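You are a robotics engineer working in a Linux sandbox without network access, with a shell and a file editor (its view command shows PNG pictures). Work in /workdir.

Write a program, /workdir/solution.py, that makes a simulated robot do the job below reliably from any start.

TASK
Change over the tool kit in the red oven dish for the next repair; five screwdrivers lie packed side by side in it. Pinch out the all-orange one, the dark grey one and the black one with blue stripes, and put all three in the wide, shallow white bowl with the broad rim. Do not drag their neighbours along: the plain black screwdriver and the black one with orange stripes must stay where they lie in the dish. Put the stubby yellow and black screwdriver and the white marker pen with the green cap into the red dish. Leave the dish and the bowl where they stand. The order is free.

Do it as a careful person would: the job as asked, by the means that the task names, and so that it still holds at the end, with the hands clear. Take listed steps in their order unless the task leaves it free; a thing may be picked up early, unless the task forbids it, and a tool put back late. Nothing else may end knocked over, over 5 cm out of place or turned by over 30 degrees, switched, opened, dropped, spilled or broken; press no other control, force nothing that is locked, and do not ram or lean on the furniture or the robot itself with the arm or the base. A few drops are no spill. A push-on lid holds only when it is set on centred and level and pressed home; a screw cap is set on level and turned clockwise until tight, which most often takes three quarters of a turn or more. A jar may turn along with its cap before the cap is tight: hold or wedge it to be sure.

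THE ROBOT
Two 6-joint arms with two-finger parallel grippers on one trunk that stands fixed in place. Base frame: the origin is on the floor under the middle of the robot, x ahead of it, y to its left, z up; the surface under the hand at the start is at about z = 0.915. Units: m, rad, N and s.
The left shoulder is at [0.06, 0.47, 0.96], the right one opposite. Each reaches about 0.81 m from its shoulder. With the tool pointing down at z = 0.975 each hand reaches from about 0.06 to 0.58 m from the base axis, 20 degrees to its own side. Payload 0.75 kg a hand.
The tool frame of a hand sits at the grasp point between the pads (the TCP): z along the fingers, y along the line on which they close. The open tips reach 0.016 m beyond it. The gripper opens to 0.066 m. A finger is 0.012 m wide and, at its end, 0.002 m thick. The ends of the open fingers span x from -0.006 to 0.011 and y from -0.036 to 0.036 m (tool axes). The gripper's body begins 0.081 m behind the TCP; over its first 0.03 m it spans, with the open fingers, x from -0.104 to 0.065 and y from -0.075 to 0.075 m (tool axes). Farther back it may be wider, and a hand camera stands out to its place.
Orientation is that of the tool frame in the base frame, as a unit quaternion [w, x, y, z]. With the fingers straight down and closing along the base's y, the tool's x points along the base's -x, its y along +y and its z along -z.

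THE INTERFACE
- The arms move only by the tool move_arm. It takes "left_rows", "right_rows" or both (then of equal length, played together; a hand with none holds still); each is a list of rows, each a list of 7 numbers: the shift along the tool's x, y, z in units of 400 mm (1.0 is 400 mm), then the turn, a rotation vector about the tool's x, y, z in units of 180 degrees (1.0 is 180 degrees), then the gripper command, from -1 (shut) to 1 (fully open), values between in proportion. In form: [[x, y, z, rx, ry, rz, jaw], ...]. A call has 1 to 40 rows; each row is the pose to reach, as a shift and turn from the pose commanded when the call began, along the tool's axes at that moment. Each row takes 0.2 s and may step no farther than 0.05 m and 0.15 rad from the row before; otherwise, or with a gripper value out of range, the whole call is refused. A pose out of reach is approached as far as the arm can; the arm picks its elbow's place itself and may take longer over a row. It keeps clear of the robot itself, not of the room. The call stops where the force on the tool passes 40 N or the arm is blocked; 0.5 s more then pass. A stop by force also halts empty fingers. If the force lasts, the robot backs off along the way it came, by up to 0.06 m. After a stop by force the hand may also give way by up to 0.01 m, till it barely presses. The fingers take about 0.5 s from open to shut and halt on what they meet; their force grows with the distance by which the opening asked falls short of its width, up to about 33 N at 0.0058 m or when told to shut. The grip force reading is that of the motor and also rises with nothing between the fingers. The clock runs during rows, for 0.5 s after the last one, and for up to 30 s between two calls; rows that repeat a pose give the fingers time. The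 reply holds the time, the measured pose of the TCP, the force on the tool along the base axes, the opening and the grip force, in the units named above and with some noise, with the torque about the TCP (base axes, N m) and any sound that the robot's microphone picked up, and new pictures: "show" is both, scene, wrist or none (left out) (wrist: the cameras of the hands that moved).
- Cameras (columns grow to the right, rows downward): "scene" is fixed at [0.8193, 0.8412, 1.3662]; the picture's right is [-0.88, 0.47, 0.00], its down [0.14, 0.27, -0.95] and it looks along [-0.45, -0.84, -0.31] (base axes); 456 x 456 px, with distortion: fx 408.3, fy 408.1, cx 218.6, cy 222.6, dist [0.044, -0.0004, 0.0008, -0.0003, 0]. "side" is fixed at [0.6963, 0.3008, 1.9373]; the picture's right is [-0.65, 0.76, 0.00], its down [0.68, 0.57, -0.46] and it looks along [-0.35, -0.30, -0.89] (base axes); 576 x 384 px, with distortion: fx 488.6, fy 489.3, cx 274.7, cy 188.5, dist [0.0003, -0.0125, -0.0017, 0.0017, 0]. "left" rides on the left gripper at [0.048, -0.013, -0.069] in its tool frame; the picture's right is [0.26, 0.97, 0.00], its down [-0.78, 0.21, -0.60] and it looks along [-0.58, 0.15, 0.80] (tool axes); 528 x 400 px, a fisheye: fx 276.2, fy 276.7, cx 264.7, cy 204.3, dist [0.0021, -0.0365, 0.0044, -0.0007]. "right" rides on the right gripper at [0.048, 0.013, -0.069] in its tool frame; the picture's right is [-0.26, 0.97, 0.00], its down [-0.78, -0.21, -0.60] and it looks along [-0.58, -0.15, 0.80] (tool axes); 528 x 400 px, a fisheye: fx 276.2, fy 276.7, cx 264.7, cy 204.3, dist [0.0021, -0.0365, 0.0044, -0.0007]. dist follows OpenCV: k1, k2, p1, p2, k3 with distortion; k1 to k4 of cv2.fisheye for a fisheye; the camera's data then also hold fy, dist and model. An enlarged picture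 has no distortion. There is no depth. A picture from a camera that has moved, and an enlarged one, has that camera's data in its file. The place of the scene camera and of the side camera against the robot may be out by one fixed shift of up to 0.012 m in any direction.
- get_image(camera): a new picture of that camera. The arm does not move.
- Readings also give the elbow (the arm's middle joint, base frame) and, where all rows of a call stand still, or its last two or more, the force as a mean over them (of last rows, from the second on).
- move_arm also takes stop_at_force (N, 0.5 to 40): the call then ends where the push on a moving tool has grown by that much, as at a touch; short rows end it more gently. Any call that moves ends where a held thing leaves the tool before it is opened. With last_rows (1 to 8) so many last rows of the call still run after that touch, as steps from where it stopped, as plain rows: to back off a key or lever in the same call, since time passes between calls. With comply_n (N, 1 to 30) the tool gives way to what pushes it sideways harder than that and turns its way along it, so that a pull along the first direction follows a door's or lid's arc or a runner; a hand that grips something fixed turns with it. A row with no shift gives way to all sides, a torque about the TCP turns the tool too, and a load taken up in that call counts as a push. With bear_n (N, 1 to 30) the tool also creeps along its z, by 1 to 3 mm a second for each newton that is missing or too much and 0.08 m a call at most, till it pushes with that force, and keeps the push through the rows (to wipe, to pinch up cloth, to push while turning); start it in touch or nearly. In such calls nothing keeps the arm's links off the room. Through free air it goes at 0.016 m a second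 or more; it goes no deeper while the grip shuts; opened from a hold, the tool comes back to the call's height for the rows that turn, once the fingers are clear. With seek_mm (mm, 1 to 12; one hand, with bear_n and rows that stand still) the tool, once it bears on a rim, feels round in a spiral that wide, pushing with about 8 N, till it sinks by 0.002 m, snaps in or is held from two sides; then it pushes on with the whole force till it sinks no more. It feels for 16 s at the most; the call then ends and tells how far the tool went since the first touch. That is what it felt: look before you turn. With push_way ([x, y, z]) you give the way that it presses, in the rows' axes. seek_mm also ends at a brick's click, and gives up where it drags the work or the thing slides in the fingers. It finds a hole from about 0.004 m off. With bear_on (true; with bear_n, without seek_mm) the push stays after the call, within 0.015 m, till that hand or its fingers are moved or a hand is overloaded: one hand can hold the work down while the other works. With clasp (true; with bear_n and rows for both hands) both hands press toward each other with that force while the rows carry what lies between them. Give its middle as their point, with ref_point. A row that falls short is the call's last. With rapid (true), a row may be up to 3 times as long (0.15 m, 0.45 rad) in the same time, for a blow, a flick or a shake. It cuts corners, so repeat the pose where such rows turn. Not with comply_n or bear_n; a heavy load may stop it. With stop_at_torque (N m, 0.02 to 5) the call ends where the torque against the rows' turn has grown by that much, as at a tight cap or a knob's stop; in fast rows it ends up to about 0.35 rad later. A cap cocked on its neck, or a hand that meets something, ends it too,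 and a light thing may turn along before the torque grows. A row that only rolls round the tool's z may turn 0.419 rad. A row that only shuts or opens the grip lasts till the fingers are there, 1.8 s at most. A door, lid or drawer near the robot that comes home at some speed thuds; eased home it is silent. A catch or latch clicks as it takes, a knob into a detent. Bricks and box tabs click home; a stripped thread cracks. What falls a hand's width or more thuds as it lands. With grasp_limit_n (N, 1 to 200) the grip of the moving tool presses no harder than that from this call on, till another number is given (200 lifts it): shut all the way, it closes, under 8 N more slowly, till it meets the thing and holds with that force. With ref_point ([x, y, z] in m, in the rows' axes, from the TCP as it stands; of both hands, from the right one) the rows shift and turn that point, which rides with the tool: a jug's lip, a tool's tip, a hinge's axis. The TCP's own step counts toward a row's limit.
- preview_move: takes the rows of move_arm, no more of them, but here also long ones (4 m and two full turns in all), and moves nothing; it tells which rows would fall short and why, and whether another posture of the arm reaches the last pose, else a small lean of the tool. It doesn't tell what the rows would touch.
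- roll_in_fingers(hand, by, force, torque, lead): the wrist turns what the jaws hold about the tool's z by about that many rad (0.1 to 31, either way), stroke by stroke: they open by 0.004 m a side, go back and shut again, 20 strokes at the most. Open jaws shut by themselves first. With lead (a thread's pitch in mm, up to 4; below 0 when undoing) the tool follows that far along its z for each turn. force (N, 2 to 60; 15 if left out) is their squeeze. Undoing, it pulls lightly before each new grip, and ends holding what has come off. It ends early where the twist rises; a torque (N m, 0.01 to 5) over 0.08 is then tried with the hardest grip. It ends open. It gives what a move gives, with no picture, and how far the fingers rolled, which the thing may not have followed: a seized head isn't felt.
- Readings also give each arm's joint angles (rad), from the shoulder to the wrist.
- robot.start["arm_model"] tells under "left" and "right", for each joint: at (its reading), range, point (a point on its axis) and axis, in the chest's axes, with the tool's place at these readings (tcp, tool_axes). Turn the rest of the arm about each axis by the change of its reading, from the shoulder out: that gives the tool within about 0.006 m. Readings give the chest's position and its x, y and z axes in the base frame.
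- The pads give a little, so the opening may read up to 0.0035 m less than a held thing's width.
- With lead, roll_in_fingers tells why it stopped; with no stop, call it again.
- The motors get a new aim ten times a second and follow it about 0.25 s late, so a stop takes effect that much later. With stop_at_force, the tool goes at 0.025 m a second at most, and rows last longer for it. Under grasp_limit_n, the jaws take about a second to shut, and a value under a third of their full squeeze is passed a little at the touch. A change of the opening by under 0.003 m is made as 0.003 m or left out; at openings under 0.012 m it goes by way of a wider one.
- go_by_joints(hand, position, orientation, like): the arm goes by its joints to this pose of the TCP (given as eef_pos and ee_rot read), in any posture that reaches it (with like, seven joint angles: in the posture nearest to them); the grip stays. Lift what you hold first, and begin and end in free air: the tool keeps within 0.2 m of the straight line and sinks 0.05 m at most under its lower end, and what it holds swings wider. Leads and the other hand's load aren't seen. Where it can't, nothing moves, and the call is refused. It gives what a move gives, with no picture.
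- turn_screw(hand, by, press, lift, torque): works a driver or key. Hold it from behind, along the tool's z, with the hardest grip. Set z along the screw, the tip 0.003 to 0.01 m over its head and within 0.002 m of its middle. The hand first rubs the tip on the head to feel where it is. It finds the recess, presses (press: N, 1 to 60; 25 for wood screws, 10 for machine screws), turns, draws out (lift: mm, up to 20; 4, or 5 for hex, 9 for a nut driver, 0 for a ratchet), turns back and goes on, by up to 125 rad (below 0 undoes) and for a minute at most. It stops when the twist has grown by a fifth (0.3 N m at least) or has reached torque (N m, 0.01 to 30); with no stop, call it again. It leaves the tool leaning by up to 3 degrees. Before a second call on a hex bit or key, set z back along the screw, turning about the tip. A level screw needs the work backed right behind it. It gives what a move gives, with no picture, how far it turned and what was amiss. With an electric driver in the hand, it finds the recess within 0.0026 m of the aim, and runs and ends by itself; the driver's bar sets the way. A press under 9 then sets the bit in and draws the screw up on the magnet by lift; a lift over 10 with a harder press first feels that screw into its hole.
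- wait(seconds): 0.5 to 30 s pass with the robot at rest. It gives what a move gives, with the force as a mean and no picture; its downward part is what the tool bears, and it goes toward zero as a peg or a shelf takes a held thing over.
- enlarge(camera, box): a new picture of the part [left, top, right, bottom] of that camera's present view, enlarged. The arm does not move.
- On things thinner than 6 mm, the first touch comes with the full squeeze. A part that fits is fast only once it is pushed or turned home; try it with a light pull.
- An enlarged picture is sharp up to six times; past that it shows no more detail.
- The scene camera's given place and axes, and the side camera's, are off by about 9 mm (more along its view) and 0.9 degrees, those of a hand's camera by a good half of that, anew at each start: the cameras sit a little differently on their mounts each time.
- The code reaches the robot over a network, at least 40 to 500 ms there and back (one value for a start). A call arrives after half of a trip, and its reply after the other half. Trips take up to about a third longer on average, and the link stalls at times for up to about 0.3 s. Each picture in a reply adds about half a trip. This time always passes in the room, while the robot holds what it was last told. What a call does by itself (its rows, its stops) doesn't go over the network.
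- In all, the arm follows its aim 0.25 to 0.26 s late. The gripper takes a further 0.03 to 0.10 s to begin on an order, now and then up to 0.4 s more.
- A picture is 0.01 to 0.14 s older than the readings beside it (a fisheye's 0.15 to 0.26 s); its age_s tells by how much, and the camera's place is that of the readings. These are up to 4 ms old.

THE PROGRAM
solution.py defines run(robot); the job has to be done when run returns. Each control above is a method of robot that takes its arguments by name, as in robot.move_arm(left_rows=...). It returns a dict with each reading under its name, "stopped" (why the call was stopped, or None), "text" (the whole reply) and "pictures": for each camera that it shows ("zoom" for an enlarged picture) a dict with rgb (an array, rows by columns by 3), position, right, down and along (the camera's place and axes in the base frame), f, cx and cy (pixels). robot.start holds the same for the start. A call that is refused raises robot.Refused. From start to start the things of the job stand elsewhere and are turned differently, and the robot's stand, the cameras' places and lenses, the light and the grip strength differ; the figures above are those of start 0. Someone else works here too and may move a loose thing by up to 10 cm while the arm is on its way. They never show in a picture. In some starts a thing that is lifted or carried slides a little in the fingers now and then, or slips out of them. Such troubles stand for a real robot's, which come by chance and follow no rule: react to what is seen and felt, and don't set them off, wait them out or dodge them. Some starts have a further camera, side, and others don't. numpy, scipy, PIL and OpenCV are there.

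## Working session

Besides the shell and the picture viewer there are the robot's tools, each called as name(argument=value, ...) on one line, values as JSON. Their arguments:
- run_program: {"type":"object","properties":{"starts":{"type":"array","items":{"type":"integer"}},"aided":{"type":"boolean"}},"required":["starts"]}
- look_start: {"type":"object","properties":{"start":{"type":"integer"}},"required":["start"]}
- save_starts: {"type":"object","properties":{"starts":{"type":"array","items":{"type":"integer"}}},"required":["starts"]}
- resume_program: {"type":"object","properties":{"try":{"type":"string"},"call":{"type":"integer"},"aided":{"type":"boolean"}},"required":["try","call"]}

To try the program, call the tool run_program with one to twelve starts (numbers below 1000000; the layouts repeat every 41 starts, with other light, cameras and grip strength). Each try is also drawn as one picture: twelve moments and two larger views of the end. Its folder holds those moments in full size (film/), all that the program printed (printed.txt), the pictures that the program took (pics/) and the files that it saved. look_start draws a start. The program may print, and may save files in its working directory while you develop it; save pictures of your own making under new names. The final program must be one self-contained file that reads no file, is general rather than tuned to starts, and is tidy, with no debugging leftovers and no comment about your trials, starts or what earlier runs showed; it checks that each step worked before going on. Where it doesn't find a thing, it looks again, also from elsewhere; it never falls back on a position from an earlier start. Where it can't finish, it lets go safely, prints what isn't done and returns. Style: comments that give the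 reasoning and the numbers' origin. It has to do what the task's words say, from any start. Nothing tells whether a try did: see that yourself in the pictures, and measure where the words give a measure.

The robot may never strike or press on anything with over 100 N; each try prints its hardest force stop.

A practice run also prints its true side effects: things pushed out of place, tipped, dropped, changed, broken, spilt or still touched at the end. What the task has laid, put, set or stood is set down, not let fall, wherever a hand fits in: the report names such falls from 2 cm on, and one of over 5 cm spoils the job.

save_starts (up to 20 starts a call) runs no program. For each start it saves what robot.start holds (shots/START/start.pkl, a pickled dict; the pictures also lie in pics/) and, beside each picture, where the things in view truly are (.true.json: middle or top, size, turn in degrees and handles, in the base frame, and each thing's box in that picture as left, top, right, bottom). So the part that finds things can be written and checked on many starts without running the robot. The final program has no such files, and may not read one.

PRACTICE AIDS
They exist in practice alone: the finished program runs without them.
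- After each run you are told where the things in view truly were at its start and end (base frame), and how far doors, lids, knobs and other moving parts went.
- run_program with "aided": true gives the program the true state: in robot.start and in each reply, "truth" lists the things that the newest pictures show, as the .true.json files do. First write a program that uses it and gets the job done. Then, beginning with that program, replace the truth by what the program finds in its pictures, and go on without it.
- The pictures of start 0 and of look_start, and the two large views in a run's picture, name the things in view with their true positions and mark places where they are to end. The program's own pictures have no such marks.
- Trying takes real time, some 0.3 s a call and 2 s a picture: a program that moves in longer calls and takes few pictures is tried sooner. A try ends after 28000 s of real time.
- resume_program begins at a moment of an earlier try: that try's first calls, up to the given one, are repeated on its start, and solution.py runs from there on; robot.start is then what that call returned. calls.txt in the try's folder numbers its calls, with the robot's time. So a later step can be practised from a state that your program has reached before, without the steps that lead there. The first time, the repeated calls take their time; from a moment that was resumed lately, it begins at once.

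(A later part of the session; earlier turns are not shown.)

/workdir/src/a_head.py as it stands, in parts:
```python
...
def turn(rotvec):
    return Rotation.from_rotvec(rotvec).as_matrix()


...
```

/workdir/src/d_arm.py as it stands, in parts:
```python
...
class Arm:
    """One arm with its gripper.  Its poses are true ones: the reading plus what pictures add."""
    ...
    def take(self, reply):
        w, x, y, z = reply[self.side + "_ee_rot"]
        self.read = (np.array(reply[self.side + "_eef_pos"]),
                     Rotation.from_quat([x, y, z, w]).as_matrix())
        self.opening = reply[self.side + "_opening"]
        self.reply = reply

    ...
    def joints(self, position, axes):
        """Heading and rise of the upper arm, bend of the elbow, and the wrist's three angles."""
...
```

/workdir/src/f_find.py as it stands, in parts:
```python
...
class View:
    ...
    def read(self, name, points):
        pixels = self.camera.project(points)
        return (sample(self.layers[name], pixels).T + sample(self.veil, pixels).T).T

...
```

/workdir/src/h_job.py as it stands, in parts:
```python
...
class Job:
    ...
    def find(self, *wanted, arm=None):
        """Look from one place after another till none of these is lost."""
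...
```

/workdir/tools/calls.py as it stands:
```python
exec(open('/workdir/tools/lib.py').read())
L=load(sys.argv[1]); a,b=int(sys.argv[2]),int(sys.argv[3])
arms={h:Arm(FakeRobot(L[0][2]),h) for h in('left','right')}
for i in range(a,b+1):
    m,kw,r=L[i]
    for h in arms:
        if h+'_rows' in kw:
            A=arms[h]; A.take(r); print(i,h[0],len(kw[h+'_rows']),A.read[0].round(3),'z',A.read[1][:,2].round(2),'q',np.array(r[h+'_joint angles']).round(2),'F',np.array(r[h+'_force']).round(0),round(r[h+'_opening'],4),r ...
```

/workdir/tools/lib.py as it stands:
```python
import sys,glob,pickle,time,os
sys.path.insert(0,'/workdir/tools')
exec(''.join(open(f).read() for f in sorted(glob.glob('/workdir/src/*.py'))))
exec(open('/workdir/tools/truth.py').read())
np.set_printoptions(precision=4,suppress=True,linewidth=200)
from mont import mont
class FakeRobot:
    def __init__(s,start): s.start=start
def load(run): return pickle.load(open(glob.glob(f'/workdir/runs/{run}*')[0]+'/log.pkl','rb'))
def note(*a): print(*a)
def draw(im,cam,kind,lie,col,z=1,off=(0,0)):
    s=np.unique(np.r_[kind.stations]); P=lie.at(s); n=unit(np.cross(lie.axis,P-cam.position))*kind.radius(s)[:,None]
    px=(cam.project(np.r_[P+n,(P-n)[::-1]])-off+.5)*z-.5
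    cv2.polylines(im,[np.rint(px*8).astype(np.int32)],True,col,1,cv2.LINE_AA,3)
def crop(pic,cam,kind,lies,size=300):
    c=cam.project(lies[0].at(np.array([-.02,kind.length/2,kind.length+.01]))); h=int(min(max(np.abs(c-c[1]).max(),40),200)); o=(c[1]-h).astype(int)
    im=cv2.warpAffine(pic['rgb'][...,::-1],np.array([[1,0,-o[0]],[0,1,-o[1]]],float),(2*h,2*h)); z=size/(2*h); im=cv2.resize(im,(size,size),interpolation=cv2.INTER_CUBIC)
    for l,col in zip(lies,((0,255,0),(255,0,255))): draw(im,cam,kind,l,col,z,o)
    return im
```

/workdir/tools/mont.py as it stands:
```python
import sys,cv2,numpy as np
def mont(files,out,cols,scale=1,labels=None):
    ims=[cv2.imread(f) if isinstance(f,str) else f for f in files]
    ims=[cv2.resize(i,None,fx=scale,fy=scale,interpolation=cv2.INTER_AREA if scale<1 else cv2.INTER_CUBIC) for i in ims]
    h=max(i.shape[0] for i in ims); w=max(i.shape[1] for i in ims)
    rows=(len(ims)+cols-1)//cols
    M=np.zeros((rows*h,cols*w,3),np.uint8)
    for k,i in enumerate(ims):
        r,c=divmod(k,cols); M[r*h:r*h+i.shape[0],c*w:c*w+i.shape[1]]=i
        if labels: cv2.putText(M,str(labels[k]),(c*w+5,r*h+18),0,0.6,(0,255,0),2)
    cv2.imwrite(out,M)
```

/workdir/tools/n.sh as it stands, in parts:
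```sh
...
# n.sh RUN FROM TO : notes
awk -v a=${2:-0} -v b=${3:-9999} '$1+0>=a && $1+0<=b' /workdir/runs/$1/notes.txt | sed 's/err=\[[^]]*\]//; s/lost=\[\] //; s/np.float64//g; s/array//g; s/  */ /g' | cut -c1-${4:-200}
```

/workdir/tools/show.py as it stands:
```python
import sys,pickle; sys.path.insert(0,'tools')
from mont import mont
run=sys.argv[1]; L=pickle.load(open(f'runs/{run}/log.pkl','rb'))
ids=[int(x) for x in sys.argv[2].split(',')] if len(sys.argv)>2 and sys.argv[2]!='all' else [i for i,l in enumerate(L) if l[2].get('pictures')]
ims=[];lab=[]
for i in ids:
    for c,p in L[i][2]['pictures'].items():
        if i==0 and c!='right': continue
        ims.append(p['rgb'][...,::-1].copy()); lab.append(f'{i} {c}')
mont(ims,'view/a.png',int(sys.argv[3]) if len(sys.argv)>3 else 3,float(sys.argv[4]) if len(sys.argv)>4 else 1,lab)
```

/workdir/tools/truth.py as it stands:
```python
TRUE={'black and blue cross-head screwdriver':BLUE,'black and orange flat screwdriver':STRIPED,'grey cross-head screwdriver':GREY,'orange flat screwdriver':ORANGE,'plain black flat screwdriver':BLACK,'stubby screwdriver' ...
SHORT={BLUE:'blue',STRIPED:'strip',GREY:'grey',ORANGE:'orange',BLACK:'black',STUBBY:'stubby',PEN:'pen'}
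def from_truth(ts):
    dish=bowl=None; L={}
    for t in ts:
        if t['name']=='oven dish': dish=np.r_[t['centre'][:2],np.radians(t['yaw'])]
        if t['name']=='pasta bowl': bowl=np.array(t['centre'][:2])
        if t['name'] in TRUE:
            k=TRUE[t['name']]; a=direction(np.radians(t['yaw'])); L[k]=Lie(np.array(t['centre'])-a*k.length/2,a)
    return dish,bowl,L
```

```bash
cd /workdir && python tools/calls.py 015_start112 27 58 | cut -c1-200; python tools/calls.py 015_start112 136 162 | cut -c1-200; python tools/show.py 015_start112 45,48,56,137,142,152,157,167 3 0.9
```

```text
27 l 1 [0.543 0.13  1.072] z [ 0.48 -0.32 -0.81] q [ 0.62  0.42  0.    1.08 -0.02  1.03  0.04] F [ 20. -15.   8.] 0.0659  []
28 l 12 [0.354 0.056 1.048] z [ 0.1   0.23 -0.97] q [ 1.03  0.86  0.    0.26 -0.25  2.16 -0.61] F [-2.  6.  0.] 0.0659  []
29 l 1 [0.354 0.058 1.038] z [ 0.08  0.26 -0.96] q [ 1.03  0.89  0.    0.24 -0.25  2.19 -0.62] F [-5.  7. -0.] 0.0659  []
30 l 1 [0.357 0.055 1.034] z [ 0.09  0.26 -0.96] q [ 1.03  0.89  0.    0.26 -0.25  2.16 -0.62] F [ 1. -4.  3.] 0.0659  []
31 l 1 [0.358 0.053 1.023] z [ 0.07  0.27 -0.96] q [ 1.03  0.89  0.    0.3  -0.24  2.14 -0.61] F [  8. -13.   2.] 0.0659  []
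32 l 1 [0.356 0.058 1.034] z [ 0.07  0.27 -0.96] q [ 1.03  0.89  0.    0.26 -0.24  2.18 -0.62] F [ 1. -3. -4.] 0.0659  []
33 l 1 [0.356 0.058 1.041] z [ 0.08  0.25 -0.97] q [ 1.03  0.89  0.    0.22 -0.24  2.19 -0.62] F [-1.  3. -2.] 0.0659  []
34 l 1 [0.358 0.055 1.03 ] z [ 0.08  0.26 -0.96] q [ 1.03  0.88  0.    0.28 -0.25  2.14 -0.62] F [  9. -14.   1.] 0.0659  []
35 l 2 [0.357 0.054 1.031] z [ 0.08  0.26 -0.96] q [ 1.03  0.88  0.    0.28 -0.25  2.14 -0.62] F [ 0.  2. -6.] 0.0659  []
36 l 1 [0.357 0.054 1.041] z [ 0.1   0.23 -0.97] q [ 1.03  0.88  0.    0.24 -0.25  2.16 -0.61] F [-1.  3. -2.] 0.0659  []
37 l 1 [0.355 0.056 1.042] z [ 0.08  0.24 -0.97] q [ 1.03  0.88  0.    0.24 -0.24  2.18 -0.62] F [-1.  1. -1.] 0.0659  []
38 l 1 [0.356 0.057 1.038] z [ 0.08  0.25 -0.96] q [ 1.03  0.88  0.    0.25 -0.24  2.17 -0.62] F [-2.  1. -2.] 0.0659  []
39 l 1 [0.357 0.058 1.04 ] z [ 0.08  0.26 -0.96] q [ 1.03  0.88  0.    0.25 -0.25  2.18 -0.62] F [-4.  5. -1.] 0.0659  []
40 l 1 [0.356 0.057 1.041] z [ 0.09  0.25 -0.96] q [ 1.03  0.88  0.    0.24 -0.25  2.17 -0.62] F [-2.  5.  1.] 0.0659  []
41 l 1 [0.356 0.055 1.039] z [ 0.08  0.24 -0.97] q [ 1.03  0.89  0.    0.24 -0.24  2.17 -0.62] F [-4.  7.  0.] 0.0659  []
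42 l 1 [0.356 0.055 1.039] z [ 0.08  0.24 -0.97] q [ 1.03  0.89  0.    0.24 -0.24  2.17 -0.62] F [-2.  0.  3.] 0.0659  []
43 l 20 [0.362 0.073 1.045] z [-0.03 -0.27 -0.96] q [0.84 0.36 0.   1.15 0.2  1.45 1.53] F [ 15. -17.   7.] 0.0659  []
44 l 7 [0.351 0.095 1.045] z [-0.01 -0.45 -0.89] q [0.77 0.17 0.   1.48 0.36 1.19 2.28] F [ 13. -14.   6.] 0.0659  []
45 l 1 [0.351 0.096 1.045] z [-0.01 -0.45 -0.89] q [0.77 0.17 0.   1.48 0.36 1.19 2.28] F [ 14. -13.   5.] 0.0659  []
46 l 3 [0.353 0.064 1.012] z [ 0.01 -0.44 -0.9 ] q [0.83 0.26 0.   1.46 0.33 1.09 2.34] F [-11.  12.  -4.] 0.0255  []
47 l 3 [0.355 0.062 0.973] z [ 0.   -0.45 -0.89] q [0.83 0.29 0.   1.54 0.37 0.98 2.28] F [ 1. -3.  7.] 0.0255  []
48 l 1 [0.355 0.062 0.972] z [ 0.   -0.45 -0.89] q [0.83 0.29 0.   1.55 0.38 0.98 2.28] F [ 2. -3.  6.] 0.0255  []
49 l 4 [0.354 0.065 0.938] z [ 0.01 -0.45 -0.89] q [0.83 0.32 0.   1.63 0.4  0.87 2.23] F [ 1. -1.  7.] 0.0253  []
50 l 1 [0.354 0.065 0.937] z [ 0.01 -0.45 -0.89] q [0.83 0.32 0.   1.63 0.4  0.87 2.23] F [-1.  2.  6.] 0.0194  []
51 l 1 [0.353 0.065 0.937] z [ 0.01 -0.45 -0.89] q [0.83 0.32 0.   1.63 0.4  0.87 2.23] F [-4.  4. -2.] 0.0253  []
52 l 3 [0.354 0.067 0.967] z [ 0.01 -0.44 -0.9 ] q [0.82 0.29 0.   1.56 0.36 0.97 2.29] F [-0. -0. -9.] 0.0654  []
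53 l 3 [0.352 0.067 1.04 ] z [ 0.01 -0.45 -0.89] q [0.83 0.23 0.   1.4  0.32 1.17 2.36] F [ 1.  0. -8.] 0.0654  []
54 l 20 [0.324 0.138 1.138] z [ 0.04 -0.11 -0.99] q [0.88 0.2  0.   1.05 0.04 1.78 0.24] F [ 1.  1. -8.] 0.0654  []
55 l 2 [0.32  0.148 1.148] z [ 0.04 -0.07 -1.  ] q [0.88 0.2  0.   1.02 0.01 1.84 0.03] F [ 0.  1. -8.] 0.0654  []
56 l 1 [0.321 0.148 1.148] z [ 0.04 -0.07 -1.  ] q [0.88 0.2  0.   1.02 0.01 1.85 0.03] F [ 3. -2. -5.] 0.0654  []
57 l 8 [0.329 0.052 1.04 ] z [ 0.1   0.31 -0.94] q [ 1.09  0.86  0.    0.31 -0.29  2.2  -0.58] F [-3.  7.  1.] 0.0654  []
58 l 2 [0.328 0.051 1.028] z [ 0.08  0.34 -0.94] q [ 1.09  0.86  0.    0.35 -0.28  2.18 -0.57] F [  7. -13.   6.] 0.0654  []
136 l 2 [0.376 0.045 1.038] z [ 0.25  0.24 -0.94] q [ 1.06  0.83  0.    0.39 -0.37  1.99 -0.4 ] F [  5. -10.   2.] 0.0657  []
137 l 1 [0.376 0.045 1.038] z [ 0.25  0.24 -0.94] q [ 1.06  0.83  0.    0.39 -0.37  1.99 -0.4 ] F [ 6. -9.  2.] 0.0657  []
138 l 4 [0.406 0.065 1.014] z [ 0.28  0.24 -0.93] q [ 1.    0.72  0.    0.67 -0.39  1.79 -0.39] F [ 18. -29.   8.] 0.0256  []
139 l 4 [0.416 0.052 0.973] z [ 0.28  0.24 -0.93] q [ 1.    0.79  0.    0.69 -0.38  1.7  -0.37] F [ 3. -5.  7.] 0.0256  []
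140 l 1 [0.412 0.056 0.953] z [ 0.26  0.26 -0.93] q [ 1.    0.78  0.    0.76 -0.37  1.68 -0.35] F [ 18. -28.   4.] 0.0256  []
141 l 1 [0.412 0.058 0.966] z [ 0.27  0.25 -0.93] q [ 1.    0.75  0.    0.77 -0.37  1.67 -0.34] F [ 17. -27.   5.] 0.0256  []
142 l 1 [0.412 0.058 0.966] z [ 0.27  0.24 -0.93] q [ 1.    0.75  0.    0.77 -0.37  1.67 -0.34] F [ 18. -27.   4.] 0.0256  []
143 l 2 [0.418 0.044 0.965] z [ 0.27  0.24 -0.93] q [ 1.    0.87  0.    0.56 -0.38  1.76 -0.37] F [-16.  26.  -7.] 0.0256  []
144 l 1 [0.416 0.046 0.95 ] z [ 0.26  0.26 -0.93] q [ 1.    0.86  0.    0.63 -0.38  1.73 -0.35] F [ 20. -30.   4.] 0.0256  []
145 l 2 [0.414 0.045 0.963] z [ 0.27  0.24 -0.93] q [ 1.    0.83  0.    0.64 -0.37  1.72 -0.35] F [ 18. -30.   5.] 0.0256  []
146 l 4 [0.424 0.039 0.942] z [ 0.28  0.24 -0.93] q [ 1.    0.9   0.    0.59 -0.38  1.71 -0.35] F [-14.  21.   4.] 0.0255  []
147 l 2 [0.424 0.039 0.942] z [ 0.29  0.23 -0.93] q [ 1.    0.86  0.    0.65 -0.38  1.66 -0.33] F [ 15. -20.  16.] 0.0247  []
148 l 1 [0.421 0.038 0.938] z [ 0.28  0.23 -0.93] q [ 1.    0.86  0.    0.66 -0.37  1.66 -0.33] F [ 14. -21.  15.] 0.004  []
149 l 4 [0.414 0.046 0.951] z [ 0.26  0.25 -0.93] q [ 1.    0.84  0.    0.67 -0.37  1.71 -0.34] F [ 19. -29.   2.] 0.0021  []
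150 l 6 [0.374 0.11  1.093] z [ 0.28  0.22 -0.93] q [ 1.    0.48  0.    0.81 -0.38  1.87 -0.4 ] F [ 10. -16.   4.] 0.0021  []
151 l 15 [0.548 0.134 1.094] z [ 0.34 -0.39 -0.85] q [ 0.55  0.52  0.    0.8   0.16  1.29 -2.04] F [ 1. -1.  4.] 0.0021  []
152 l 1 [0.548 0.134 1.094] z [ 0.34 -0.39 -0.85] q [ 0.55  0.52  0.    0.8   0.16  1.29 -2.04] F [-6.  2. -1.] 0.0021  []
153 l 2 [0.524 0.153 1.13 ] z [ 0.34 -0.39 -0.86] q [ 0.55  0.42  0.    0.84  0.16  1.36 -2.04] F [ 20. -14.   9.] 0.0021  []
154 l 11 [0.332 0.053 1.167] z [ 0.76  0.2  -0.62] q [ 1.31  0.46  0.    0.81 -0.92  1.76 -1.4 ] F [0. 2. 3.] 0.0021  []
155 l 3 [0.335 0.035 1.129] z [ 0.82  0.14 -0.56] q [ 1.33  0.42  0.    1.04 -0.97  1.57 -1.53] F [  6. -24.   6.] 0.0021  []
156 l 1 [0.331 0.047 1.144] z [ 0.81  0.1  -0.57] q [ 1.33  0.35  0.    1.1  -0.95  1.54 -1.51] F [  4. -22.   8.] 0.0021  []
157 l 1 [0.331 0.047 1.144] z [ 0.81  0.1  -0.58] q [ 1.33  0.34  0.    1.1  -0.95  1.54 -1.51] F [  4. -23.   7.] 0.0021  []
158 l 12 [0.532 0.078 1.058] z [ 0.81  0.14 -0.56] q [ 0.94  0.62  0.    0.95 -0.92  1.2  -1.8 ] F [-15.  19.  -5.] 0.0021  []
159 l 4 [0.546 0.067 1.006] z [ 0.81  0.14 -0.57] q [ 0.92  0.72  0.    0.94 -0.94  1.14 -1.73] F [-6.  8.  1.] 0.0021  []
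160 l 4 [0.551 0.061 0.978] z [ 0.8   0.14 -0.58] q [ 0.92  0.77  0.    0.94 -0.95  1.1  -1.68] F [-2.  0.  3.] 0.0021  []
161 l 1 [0.547 0.065 0.971] z [ 0.8   0.14 -0.58] q [ 0.92  0.74  0.    1.   -0.96  1.08 -1.66] F [ 15. -23.   1.] 0.0021  []
162 l 1 [0.548 0.066 0.972] z [ 0.8   0.14 -0.58] q [ 0.92  0.74  0.    1.01 -0.97  1.08 -1.65] F [ 15. -22.   1.] 0.0169  []
```

View /workdir/view/a.png

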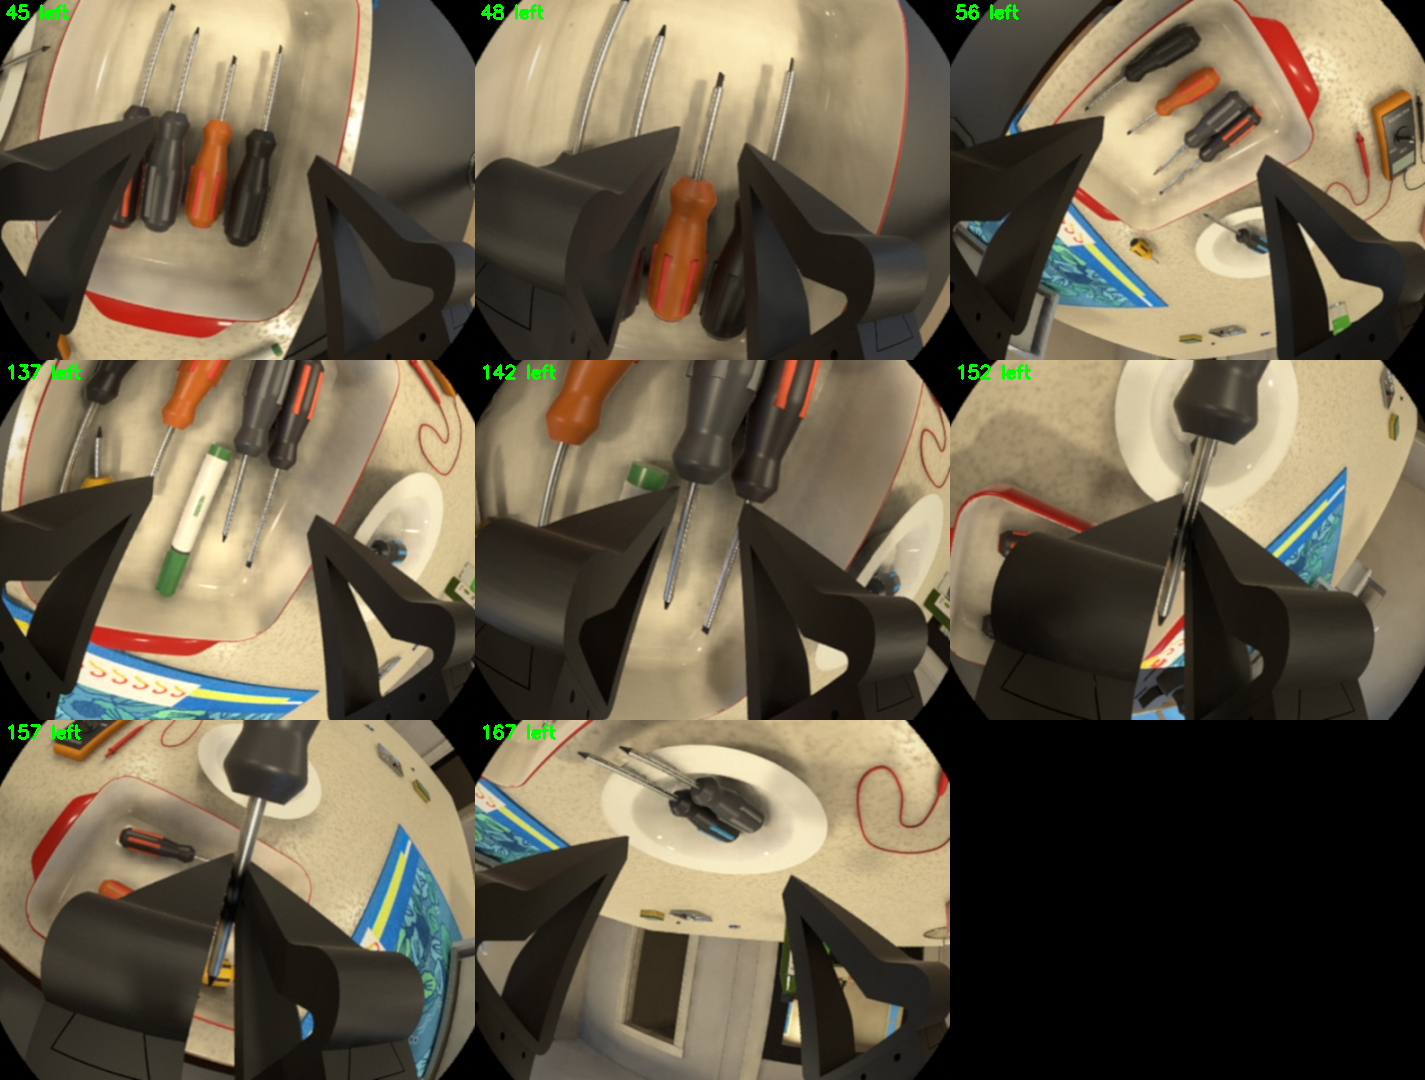

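```bash
cd /workdir && cat > tools/band.py <<'EOF'
exec(open('/workdir/tools/lib.py').read())
for f in sorted(glob.glob('runs/01[45]*/log.pkl')):
    L=pickle.load(open(f,'rb'))
    for h in ('left','right'):
        A=Arm(FakeRobot(L[0][2]),h); aim=A.read; D=[]; last=np.zeros(6); qa=A.joints(*aim)
        for m,kw,r in L[1:]:
            if h+'_rows' not in kw: continue
            rows=np.array(kw[h+'_rows']); P=aim[0]+rows[:,:3]*.4@aim[1].T; R=aim[1]@turn(rows[:,3:6]*np.pi)
            Q=A.joints(P,R); q0=A.joints(*A.read); A.take(r); q=A.joints(*A.read); aim=P[-1],R[-1]
            if r['stopped']: aim=A.read; continue
            d=Q[-1]-(Q[-2] if len(Q)>1 else qa); qa=Q[-1]
            if Q[-1][2]<.3 or Q[-1][4]>2.18: continue
            D.append(np.r_[Q[-1]-q, np.sign(d)*(np.abs(q-q0)>.01)*(np.sign(q-q0)==np.sign(d)), np.hypot(*(A.read[0]-A.shoulder)[:2]), q])
        D=np.array(D)
        if len(D)<25: continue
        s=f'{f[5:-8]:13s} {h[0]} n={len(D):3d}'
        for j in range(6):
            k=D[:,6+j]!=0; r=D[k,12]-.55
            X=np.c_[D[k,6+j],np.ones(k.sum()),D[k,6+j]*r,r]; c,*_=np.linalg.lstsq(X,D[k,j],rcond=None)
            s+=' |%4.0f %4.0f'%tuple(1e3*c[:2])+((' %4.0f %4.0f'%tuple(1e3*c[2:])) if j in(1,2) else '')+' s%.1f'%(1e3*(X@c-D[k,j]).std())
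        print(s)
EOF
python tools/band.py
```

```text
014_start0    l n= 26 |   2    3 s2.0 |  21   21   28   43 s2.8 |   5    1  -34   23 s3.4 |   2  -13 s2.5 |   5   -2 s3.4 |   6    4 s3.3
014_start0    r n=106 |   3    5 s1.9 |  21   15   15   60 s4.9 |   7    3  -17   25 s5.3 |   3   -9 s4.5 |   3   -5 s3.8 |   4    3 s3.5
014_start4    l n= 38 |   3    3 s6.5 |  23   23   17   72 s7.7 |  12    5    3   51 s9.2 |   2  -11 s2.1 |   8   -3 s5.4 |   4    2 s3.4
014_start4    r n=131 |   9   62 s97.8 |  26    7   78   91 s48.0 |  32  -29   87  112 s78.7 |   3   29 s87.8 |   9    4 s24.4 |  10  -15 s58.6
015_start108  l n= 73 |   3    2 s4.0 |  18   30   32   61 s15.4 |   2    0  -45  193 s24.3 |   2    3 s5.3 |   6   18 s25.0 |   4    3 s6.7
015_start108  r n= 27 |   4   -3 s3.2 |  23   22   43   32 s5.3 |  10   -2   22  -24 s9.0 |   2    4 s2.4 |   3   -5 s6.3 |   4   -3 s4.9
015_start112  l n= 88 |   8    2 s11.5 |  18   68   62  -38 s50.0 |  24  -13   89  201 s61.9 |   5    4 s15.1 |   2   42 s55.0 |  -1   42 s46.7
015_start112  r n= 29 |   1    5 s1.8 |  22   11  -27   89 s3.7 |  11   -6  158 -169 s7.3 |   2   -8 s4.6 |   3   -1 s4.5 |   4    1 s3.3
015_start26   l n= 70 |   3  -33 s23.2 |  14   31   22  -18 s27.3 |  13    4   16  167 s33.1 |  -5   36 s33.6 |   6   39 s29.2 |   1  -21 s18.9
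015_start26   r n= 38 |   0    0 s1.8 |  21   24   65   34 s6.3 |   4    6  -16   85 s10.7 |   1    4 s6.1 |   6   -2 s6.1 |   6    0 s4.6
015_start34   l n= 25 |   2    1 s1.1 |  20   24   23   61 s3.7 |   6    4   -4   11 s5.1 |   2   -9 s2.3 |   3  -10 s4.6 |   5    2 s3.4
015_start34   r n= 88 |   3    4 s2.3 |  20   11    5   55 s3.1 |   9   -4  -19   20 s4.9 |   3   -8 s4.1 |   6   -2 s3.8 |   4    2 s3.9
015_start37   r n= 87 |   2    4 s1.4 |  20   15   -2   91 s6.5 |   8    5  -25   71 s10.9 |   1   -9 s4.2 |   4   -6 s7.7 |   4    2 s4.4
015_start4    r n=112 |   2    4 s3.6 |  20   12   15   62 s6.6 |   6   -1  -30   18 s8.9 |   3   -6 s5.2 |   4   -3 s5.8 |   4    2 s6.0
```

```bash
cd /workdir && cat > tools/lag.py <<'EOF'
exec(open('/workdir/tools/lib.py').read())
L=load(sys.argv[1]); h=sys.argv[2]; a,b=int(sys.argv[3]),int(sys.argv[4])
A=Arm(FakeRobot(L[0][2]),h); aim=A.read
for i,(m,kw,r) in enumerate(L):
    if h+'_rows' not in kw: continue
    rows=np.array(kw[h+'_rows']); P=aim[0]+rows[:,:3]*.4@aim[1].T; R=aim[1]@turn(rows[:,3:6]*np.pi)
    Q=A.joints(P,R); A.take(r); q=A.joints(*A.read); aim=P[-1],R[-1]
    if r['stopped']: aim=A.read
    if a<=i<=b: print(i,len(rows),A.read[0].round(3),q.round(2),'lag',np.rint(1e3*(Q[-1]-q)).astype(int),'minbend %.2f maxpitch %.2f roll %.2f'%(Q[:,2].min(),Q[:,4].max(),np.abs(Q[:,5]).max()),r['stopped'] or '', [l[:150] for l in r['text'].split('\n') if not l.startswith(('left','right','chest','time','truth')) and 'pics' not in l][:1])
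EOF
python tools/lag.py 014_start4 right 0 200 | awk 'NR%4==0' | cut -c1-170 | head -40;  python tools/lag.py 015_start112 left 26 32 | cut -c1-250; python tools/lag.py 015_start108 left 48 56 | cut -c1-250
```

```text
4 1 [ 0.333 -0.141  1.118] [0.87 1.22 0.99 0.02 1.65 0.04] lag [  2 -16 -17  -4   4   3] minbend 0.98 maxpitch 1.65 roll 0.05  []
8 2 [ 0.45  -0.108  1.012] [0.66 0.94 0.96 0.23 1.29 2.23] lag [ -2 -19 -23  -1  11   5] minbend 0.94 maxpitch 1.31 roll 2.23  []
12 1 [ 0.45  -0.109  0.938] [0.66 0.91 1.16 0.27 1.07 2.15] lag [ -3 -14  -2  -2   0  -2] minbend 1.16 maxpitch 1.07 roll 2.15  []
16 20 [ 0.535 -0.152  1.109] [ 0.49  0.84  0.52  0.29  1.46 -1.64] lag [  5  -1  -1 -10 -10  -3] minbend 0.52 maxpitch 1.49 roll 1.64  []
20 4 [ 0.58  -0.082  0.995] [ 0.57  0.63  0.57  0.26  1.11 -2.44] lag [  1   1   2  -2 -12  -6] minbend 0.57 maxpitch 1.16 roll 2.44  []
24 2 [ 0.564 -0.098  1.039] [ 0.57  0.73  0.59  0.25  1.19 -2.42] lag [ 3 42  9 -2  2  1] minbend 0.60 maxpitch 1.19 roll 2.43  []
28 15 [ 0.374 -0.186  1.041] [ 0.49  1.37  1.57  0.62  1.13 -1.2 ] lag [-3 19  5  1  5 -6] minbend 1.03 maxpitch 1.13 roll 1.21  []
32 1 [ 0.377 -0.099  0.977] [ 0.68  1.15  1.49  0.62  0.91 -1.12] lag [ -6 -10  12  10  -8 -15] minbend 1.51 maxpitch 0.90 roll 1.13  []
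36 3 [ 0.379 -0.097  1.042] [ 0.68  1.21  1.36  0.56  1.05 -1.01] lag [ 1 27  0  1 -6 -2] minbend 1.36 maxpitch 1.04 roll 1.08  []
40 3 [ 0.379 -0.099  0.979] [ 0.65  1.17  1.54  0.74  0.87 -1.24] lag [ -3  -9  20  15 -19 -19] minbend 1.51 maxpitch 0.91 roll 1.26  []
44 1 [ 0.381 -0.103  0.942] [ 0.64  1.12  1.63  0.84  0.77 -1.37] lag [  4 -14   6  -7   1   0] minbend 1.63 maxpitch 0.77 roll 1.37  []
48 1 [ 0.338 -0.102  1.125] [0.9  1.08 0.77 0.06 1.72 0.01] lag [  7 -12 -12  -6   6   2] minbend 0.76 maxpitch 1.73 roll 0.01  []
52 3 [ 0.401 -0.098  0.975] [ 0.7   1.05  1.28  0.38  1.07 -1.14] lag [  3 -10  12   5 -10  -8] minbend 1.23 maxpitch 1.14 roll 1.14  []
56 1 [ 0.399 -0.1    0.942] [ 0.7   1.02  1.36  0.4   0.98 -1.18] lag [ -7 -32  -2 -15 -11 -10] minbend 1.36 maxpitch 0.97 roll 1.19  []
60 5 [ 0.4   -0.098  1.09 ] [ 0.7   1.07  0.93  0.34  1.42 -1.  ] lag [  7   1 -20  -5  11   9] minbend 0.91 maxpitch 1.43 roll 1.11  []
64 5 [ 0.574 -0.121  1.046] [0.52 0.78 0.67 0.27 1.13 0.62] lag [  6   2   5 -11 -19   0] minbend 0.68 maxpitch 1.23 roll 0.62  []
68 4 [ 0.589 -0.11   1.003] [0.52 0.71 0.68 0.28 1.04 0.6 ] lag [ 0 41 -2 -5 -3 -4] minbend 0.68 maxpitch 1.04 roll 0.60  []
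72 15 [ 0.354 -0.15   1.042] [ 0.68  1.29  1.38  0.34  1.25 -0.88] lag [10 24 12 -2 -5 -1] minbend 1.00 maxpitch 1.24 roll 0.88  []
76 1 [ 0.356 -0.094  0.972] [ 0.78  1.1   1.36  0.35  1.09 -0.9 ] lag [-4 -9 10  5 -4 -2] minbend 1.37 maxpitch 1.09 roll 0.90  []
80 4 [ 0.362 -0.093  1.08 ] [ 0.77  1.1   1.    0.31  1.45 -0.79] lag [  4  -2 -25  -5  16  12] minbend 0.97 maxpitch 1.47 roll 0.87  []
84 4 [ 0.613 -0.124  1.   ] [0.44 0.62 0.55 0.43 1.11 0.31] lag [  3   5  19  -2 -13  -9] minbend 0.56 maxpitch 1.17 roll 0.33  []
88 2 [ 0.599 -0.134  1.042] [0.44 0.7  0.57 0.43 1.17 0.33] lag [ 4 45 23 -4 -7 -2] minbend 0.58 maxpitch 1.16 roll 0.33  []
92 1 [ 0.638 -0.396  1.031] [-0.15  0.36  0.08  0.97  1.81 -1.32] lag [  3 -21 -74   1  32  33] minbend 0.01 maxpitch 1.84 roll 1.28  []
96 3 [ 0.645 -0.253  0.939] [ 0.1   0.41  0.49  0.92  1.4  -1.48] lag [  3   1   9 -13  -2  -5] minbend 0.48 maxpitch 1.44 roll 1.49  []
100 20 [ 0.507 -0.158  1.066] [0.59 0.78 0.49 0.06 1.66 0.34] lag [  7   7  19 -10  -9   3] minbend 0.50 maxpitch 1.65 roll 1.24  []
104 1 [ 0.283 -0.138  1.017] [ 1.17  0.79  0.86 -0.47  2.16  2.39] lag [  71 -280 -368   55  300  397] minbend 0.49 maxpitch 2.46 roll 2.79  []
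108 12 [ 0.24  -0.165  1.208] [ 1.04  1.38  0.88 -0.01  1.91  0.03] lag [ 135  157   -4  170  -35 -212] minbend 0.62 maxpitch 2.17 roll 0.33  []
112 7 [ 0.268 -0.271  1.207] [0.76 1.57 1.08 0.   1.95 0.1 ] lag [  33   73  -36  215  -16 -281] minbend 1.00 maxpitch 1.94 roll 0.19  []
116 3 [ 0.456 -0.105  1.12 ] [0.73 1.06 0.83 0.05 1.3  0.01] lag [ 245    8 -186  218   54 -132] minbend 0.64 maxpitch 1.35 roll 0.19  []
120 1 [ 0.458 -0.314  1.167] [ 0.35  1.3   0.95  0.05  1.6  -0.  ] lag [ 174  -43 -155  257   26 -155] minbend 0.80 maxpitch 1.62 roll 0.16  []
132 3 [ 0.251 -0.478  1.206] [ 0.05  1.9   1.37 -0.09  1.94  0.09] lag [ -74 -102  -51  302  -70 -356] minbend 1.32 maxpitch 1.91 roll 0.26  []
136 2 [ 0.598 -0.286  1.114] [0.32 0.97 0.73 0.02 1.26 0.02] lag [ 249  -73 -295  250   88  -95] minbend 0.44 maxpitch 1.35 roll 0.07  []
140 1 [ 0.461 -0.51   1.189] [-0.13  1.3   0.86  0.07  1.76  0.01] lag [ 222 -175 -196  247   38  -99] minbend 0.67 maxpitch 1.80 roll 0.09  []
148 3 [ 0.599 -0.491  1.09 ] [-0.05  1.11  1.01  0.04  1.12  0.01] lag [ 298 -163 -263  254   70  -94] minbend 0.75 maxpitch 1.19 roll 0.19  []
152 2 [ 0.27  -0.417  1.173] [0.21 1.78 1.39 0.04 1.95 0.25] lag [  21  -59  -49  213  -32 -328] minbend 1.25 maxpitch 1.96 roll 0.08  []
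26 18 [0.543 0.13  1.072] [-0.62  0.96  0.88  0.02  1.03 -0.04] lag [ -1  32   5   9  -7 -10] minbend 0.27 maxpitch 1.35 roll 1.79  []
27 1 [0.543 0.13  1.072] [-0.62  0.96  0.88  0.02  1.03 -0.04] lag [ -1  31   4   9  -6 -10] minbend 0.89 maxpitch 1.02 roll 0.05  []
28 12 [0.354 0.056 1.048] [-1.03  0.52  0.07  0.25  2.16  0.61] lag [ -2 -41 -62   9  36  14] minbend 0.01 maxpitch 2.19 roll 0.62  []
29 1 [0.354 0.058 1.038] [-1.03  0.5   0.07  0.25  2.18  0.62] lag [ 4 -6 -4  0 -2  3] minbend 0.06 maxpitch 2.18 roll 0.62  []
30 1 [0.357 0.055 1.034] [-1.03  0.49  0.08  0.25  2.15  0.62] lag [  6 -34 -71   0  34   9] minbend 0.00 maxpitch 2.19 roll 0.63  []
31 1 [0.358 0.053 1.023] [-1.03  0.49  0.1   0.24  2.14  0.61] lag [  6   6 -31  -5  15   5] minbend 0.07 maxpitch 2.15 roll 0.61  []
32 1 [0.356 0.058 1.034] [-1.03  0.5   0.1   0.24  2.16  0.62] lag [  4  -5 -67   4  38   7] minbend 0.03 maxpitch 2.20 roll 0.63  []
48 4 [0.338 0.036 1.031] [-1.15  0.96  0.95  0.41  1.41  0.43] lag [-992 -366 -664 -197 1280  481] minbend 0.02 maxpitch 3.11 roll 0.91  []
49 9 [0.294 0.06  0.999] [-1.12  0.92  0.95  0.17  1.61  0.66] lag [-1017  -175  -287  -369  1192    73] minbend 0.03 maxpitch 2.92 roll 0.95  []
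50 9 [0.275 0.076 1.024] [-1.17  0.9   0.85  0.22  1.83  0.38] lag [-1004  -338  -568  -537  1279   -45] minbend 0.03 maxpitch 3.14 roll 2.45  []
51 1 [0.268 0.087 1.012] [-1.18  0.93  0.94  0.23  1.81  0.38] lag [ -995  -368  -714  2600  1316 -3165] minbend 0.23 maxpitch 3.12 roll 2.78  []
52 2 [0.274 0.079 1.015] [-1.18  1.04  1.09  0.25  1.58  0.39] lag [ -977  -507 -1007  -571  1506   -17] minbend 0.08 maxpitch 3.12 roll 0.37  []
53 10 [0.304 0.101 0.998] [-1.12  1.04  1.16  0.3   1.53  0.47] lag [-1007   -93  -149  -101  1149   447] minbend 0.03 maxpitch 3.12 roll 1.00 stopped in row 10 (left hand): the force on the tool passed its limit at 40 N (the readings are from after 
54 11 [0.324 0.038 1.04 ] [-1.15  0.49  0.08  0.39  2.17  0.61] lag [ -3 -44 -76  11  38  16] minbend 0.01 maxpitch 2.21 roll 0.63  ['stops so far: 1, the hardest at 40 N']
55 1 [0.324 0.038 1.04 ] [-1.15  0.5   0.09  0.39  2.17  0.61] lag [ -3 -48 -83  12  40  19] minbend 0.01 maxpitch 2.21 roll 0.63  ['stops so far: 1, the hardest at 40 N']
56 5 [0.333 0.064 1.004] [-1.08  0.63  0.46  0.27  2.02  0.54] lag [  5  45  28  -7 -12  -1] minbend 0.11 maxpitch 2.16 roll 0.61  ['stops so far: 1, the hardest at 40 N']
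```

```bash
cd /workdir && cat > tools/inhand.py <<'EOF'
# replay a logged run through the real program, capturing in_fingers inputs
exec(open('/workdir/tools/lib.py').read())
import re
out=[]
for f in sorted(glob.glob('runs/01[45]*/log.pkl')):
    d=os.path.dirname(f); L=pickle.load(open(f,'rb')); N=open(d+'/notes.txt').read().split('\n')
    plan=None
    for k,l in enumerate(N):
        if '== plan' in l: plan=l
        if ' inhand ' in l: print(d[5:],l[:70],'|',plan.split()[3],plan[plan.index('['):][:45],'|',N[k-1][N[k-1].find('HELD'):])
EOF
python tools/inhand.py | sed 's/  */ /g'
```

```text
014_start0 18 inhand 0.3197 3.4377 [ 2.3799 0. -9.7174] | blue [-0.97, 0. , -0.26]), array([0.116, 0. , | HELD[ 0 4 -5]
014_start0 40 inhand 0.2221 1.1459 [-1.7654 0. -2.3324] | grey [-1. , 0. , -0.09]), array([0.113, 0. , | HELD[ 4 3 -5]
014_start0 63 inhand 0.0961 -0.5730 [-2.6368 0. -1.1997] | orange [ 0.82, -0. , -0.57]), array([-0.077, 0. | HELD[-5 0 -2]
014_start0 65 inhand 0.0512 1.1459 [-1.6865 0. 1.1938] | orange [ 0.82, -0. , -0.57]), array([-0.077, 0. | HELD[-7 1 1]
014_start0 67 inhand 0.0600 -0.5730 [-1.944 0. -1.0993] | orange [ 0.82, -0. , -0.57]), array([-0.077, 0. | HELD[-7 6 2]
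014_start0 90 inhand 0.5581 -6.3025 [0.894 0. 3.8478] | stubby [-0.97, 0. , -0.26]), array([0.024, 0. , | HELD[ 2 2 -2]
014_start0 94 inhand 0.4407 -0.5730 [-1.1979 0. 0.3018] | stubby [-0.97, 0. , -0.26]), array([0.024, 0. , | HELD[ 2 1 -2]
014_start0 98 inhand 0.7623 2.2918 [-0.3123 0. -0.4985] | stubby [-0.97, 0. , -0.26]), array([0.024, 0. , | HELD[-2 2 2]
014_start0 123 inhand 0.4819 2.2918 [-3.701 0. 1.326] | pen [ 0.91, -0. , 0.42]), array([-0.058, 0. | HELD[-1 3 -1]
014_start4 18 inhand 0.3097 -9.1673 [-7.5111 0. 19.2541] | blue [-0.97, 0. , -0.26]), array([0.116, 0. , | HELD[-7 1 -5]
014_start4 63 inhand 0.1669 3.4377 [2.1676 0. 6.3352] | grey [ 0.94, -0. , -0.34]), array([-0.1 , 0. | HELD[-7 9 -2]
014_start4 82 inhand 0.1122 1.1459 [ 3.5509 -0. 0.7634] | orange [ 0.94, -0. , -0.34]), array([-0.089, 0. | HELD[-5 8 -2]
014_start4 168 inhand 0.4335 -2.2918 [-4.5639 0. -0.7899] | pen [ 0.97, -0. , -0.26]), array([-0.062, 0. | HELD[4 0 0]
015_start108 17 inhand 0.4219 -0.5730 [-0.2 0. 1.1] | blue [-0.98 0. -0.17] [0.118 0. 0.031] [ 0.4 | HELD[ 1 -1 1] slope -4 tilt 92
015_start108 68 inhand 0.4237 -4.5837 [-1.2 0. 9.1] | orange [-0.97 0. -0.26] [0.099 0. 0.037] [ 0.2 | HELD[-1 -3 4] slope -2 tilt 18
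015_start108 96 inhand 0.7327 -1.7189 [1.1 0. 1.1] | stubby [-0.94 0. -0.34] [0.023 0. 0.018] [ 0.5 | HELD[-2 0 -5] slope -8 tilt 14
015_start108 124 inhand 0.7203 1.7189 [-0.4 0. 2.1] | pen [ 1. -0. 0.] [-0.064 0. 0.01 ] [ 0. 0. | HELD[ 3 -2 3] slope -0 tilt 11
015_start112 19 inhand 0.3739 -1.1459 [-3.2 0. 1. ] | blue [-1. 0. -0.09] [0.119 0. 0.021] [ 0.3 | HELD[ 2 6 -4] slope 4 tilt 19
015_start112 88 inhand 0.6002 1.7189 [ 1.1 -0. -0. ] | stubby [ 0.94 -0. 0.34] [-0.016 0. -0. ] [ | HELD[2 3 0] slope -7 tilt 9
015_start112 115 inhand 0.6737 0.0000 [-2.3 0. 1.6] | pen [ 0.98 -0. 0.17] [-0.063 0. -0.002] [ | HELD[-3 1 -1] slope 4 tilt 5
015_start112 152 inhand 0.4096 -63.0254 [-58.1 0. 121.6] | grey [-1. 0. -0.09] [0.113 0. 0.017] [ 0.2 | HELD[ 9 -11 -1] slope -2 tilt 18
015_start112 157 inhand 0.3566 1.1459 [ 3.9 0. -0.5] | grey [-1. 0. -0.09] [0.113 0. 0.017] [ 0.2 | HELD[ 2 32 -43] slope 14 tilt 53
015_start26 15 inhand 0.3222 0.0000 [-1.5 0. -0.3] | blue [-0.98 0. -0.17] [0.118 0. 0.031] [ 0.3 | HELD[ 1 1 -4] slope -5 tilt 49
015_start26 88 inhand 0.7705 0.0000 [0. 0. 1.] | stubby [-1. 0. 0.] [0.025 0. 0.011] [ 0.42 0.0 | HELD[-2 0 4] slope -5 tilt 76
015_start26 116 inhand 0.4680 -2.2918 [-2.1 0. -1. ] | pen [ 1. -0. 0.09] [-0.064 0. 0.004] [- | HELD[ 4 -1 0] slope -5 tilt 9
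015_start26 146 inhand 0.2559 -2.2918 [0.7 0. 6.7] | grey [-0.98 0. -0.17] [0.112 0. 0.027] [ 0.2 | HELD[ 1 -2 2] slope -5 tilt 8
015_start34 13 inhand 0.3986 -1.7189 [-0.4 0. 4.6] | blue [-0.97 0. -0.26] [0.116 0. 0.041] [ 0.1 | HELD[ 4 1 -2] slope 3 tilt 15
015_start34 33 inhand 0.2853 -2.2918 [-0.7 0. 5.5] | grey [-0.97 0. -0.26] [0.11 0. 0.04] [ 0.01 | HELD[-2 2 3] slope 1 tilt 58
015_start34 54 inhand 0.4221 0.0000 [0. 0. 0.] | orange [-0.97 0. -0.26] [0.099 0. 0.037] [ 0.0 | HELD[-4 4 0] slope 2 tilt 58
015_start34 75 inhand 0.7257 0.5730 [-0.3 0. 1.3] | stubby [-0.97 0. -0.26] [0.024 0. 0.012] [ 0.1 | HELD[ 0 -2 -5] slope -4 tilt 5
015_start34 102 inhand 0.4090 1.1459 [-1.6 0. 1.9] | pen [ 0.94 -0. 0.34] [-0.06 0. -0.012] [ | HELD[-1 1 0] slope 1 tilt 3
015_start37 19 inhand 0.2629 1.7189 [ 6.1 0. -3.2] | blue [-0.97 0. -0.26] [0.116 0. 0.041] [ 0.1 | HELD[ 3 3 -4] slope -1 tilt 24
015_start37 38 inhand 0.1302 0.0000 [ 0.3 0. -1. ] | grey [-0.97 0. -0.26] [0.11 0. 0.04] [ 0. | HELD[ 0 2 -2] slope -3 tilt 56
015_start37 61 inhand 0.3242 0.0000 [-1.9 0. -0.5] | orange [-0.97 0. -0.26] [0.099 0. 0.034] [-0. | HELD[0 3 7] slope -9 tilt 5
015_start37 88 inhand 0.1100 0.0000 [ 3.5 -0. -0.7] | stubby [ 0.94 -0. -0.34] [-0.062 0. 0.035] [ | HELD[ 0 2 -5] slope -6 tilt 18
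015_start4 16 inhand 0.2680 -1.7189 [0.3 0. 5.8] | blue [-0.97 0. -0.26] [0.116 0. 0.041] [ 0.1 | HELD[-9 -3 -3] slope 5 tilt 72
015_start4 41 inhand 0.4082 -67.0361 [-89.5 0. 113.2] | grey [-0.97 0. -0.26] [0.11 0. 0.04] [ 0.02 | HELD[-6 -2 0] slope 2 tilt 57
015_start4 44 inhand 0.3724 0.0000 [-0.3 0. -2. ] | grey [-0.97 0. -0.26] [0.11 0. 0.04] [ 0.02 | HELD[-16 39 -43] slope 19 tilt 51
015_start4 68 inhand 0.2911 0.0000 [-2.8 0. -1. ] | orange [-0.94 0. -0.34] [0.096 0. 0.043] [ 0. | HELD[-4 3 0] slope 2 tilt 58
015_start4 93 inhand 0.4923 0.5730 [-0.8 0. -1.4] | stubby [-0.82 0. -0.57] [0.021 0. 0.019] [ 0.1 | HELD[-5 1 -5] slope -5 tilt 3
015_start4 122 inhand 0.3848 1.1459 [-0.4 0. -2. ] | pen [-0.97 0. -0.26] [0.069 0. 0.03 ] [-0.2 | HELD[ 0 -1 -1] slope 1 tilt 13
```

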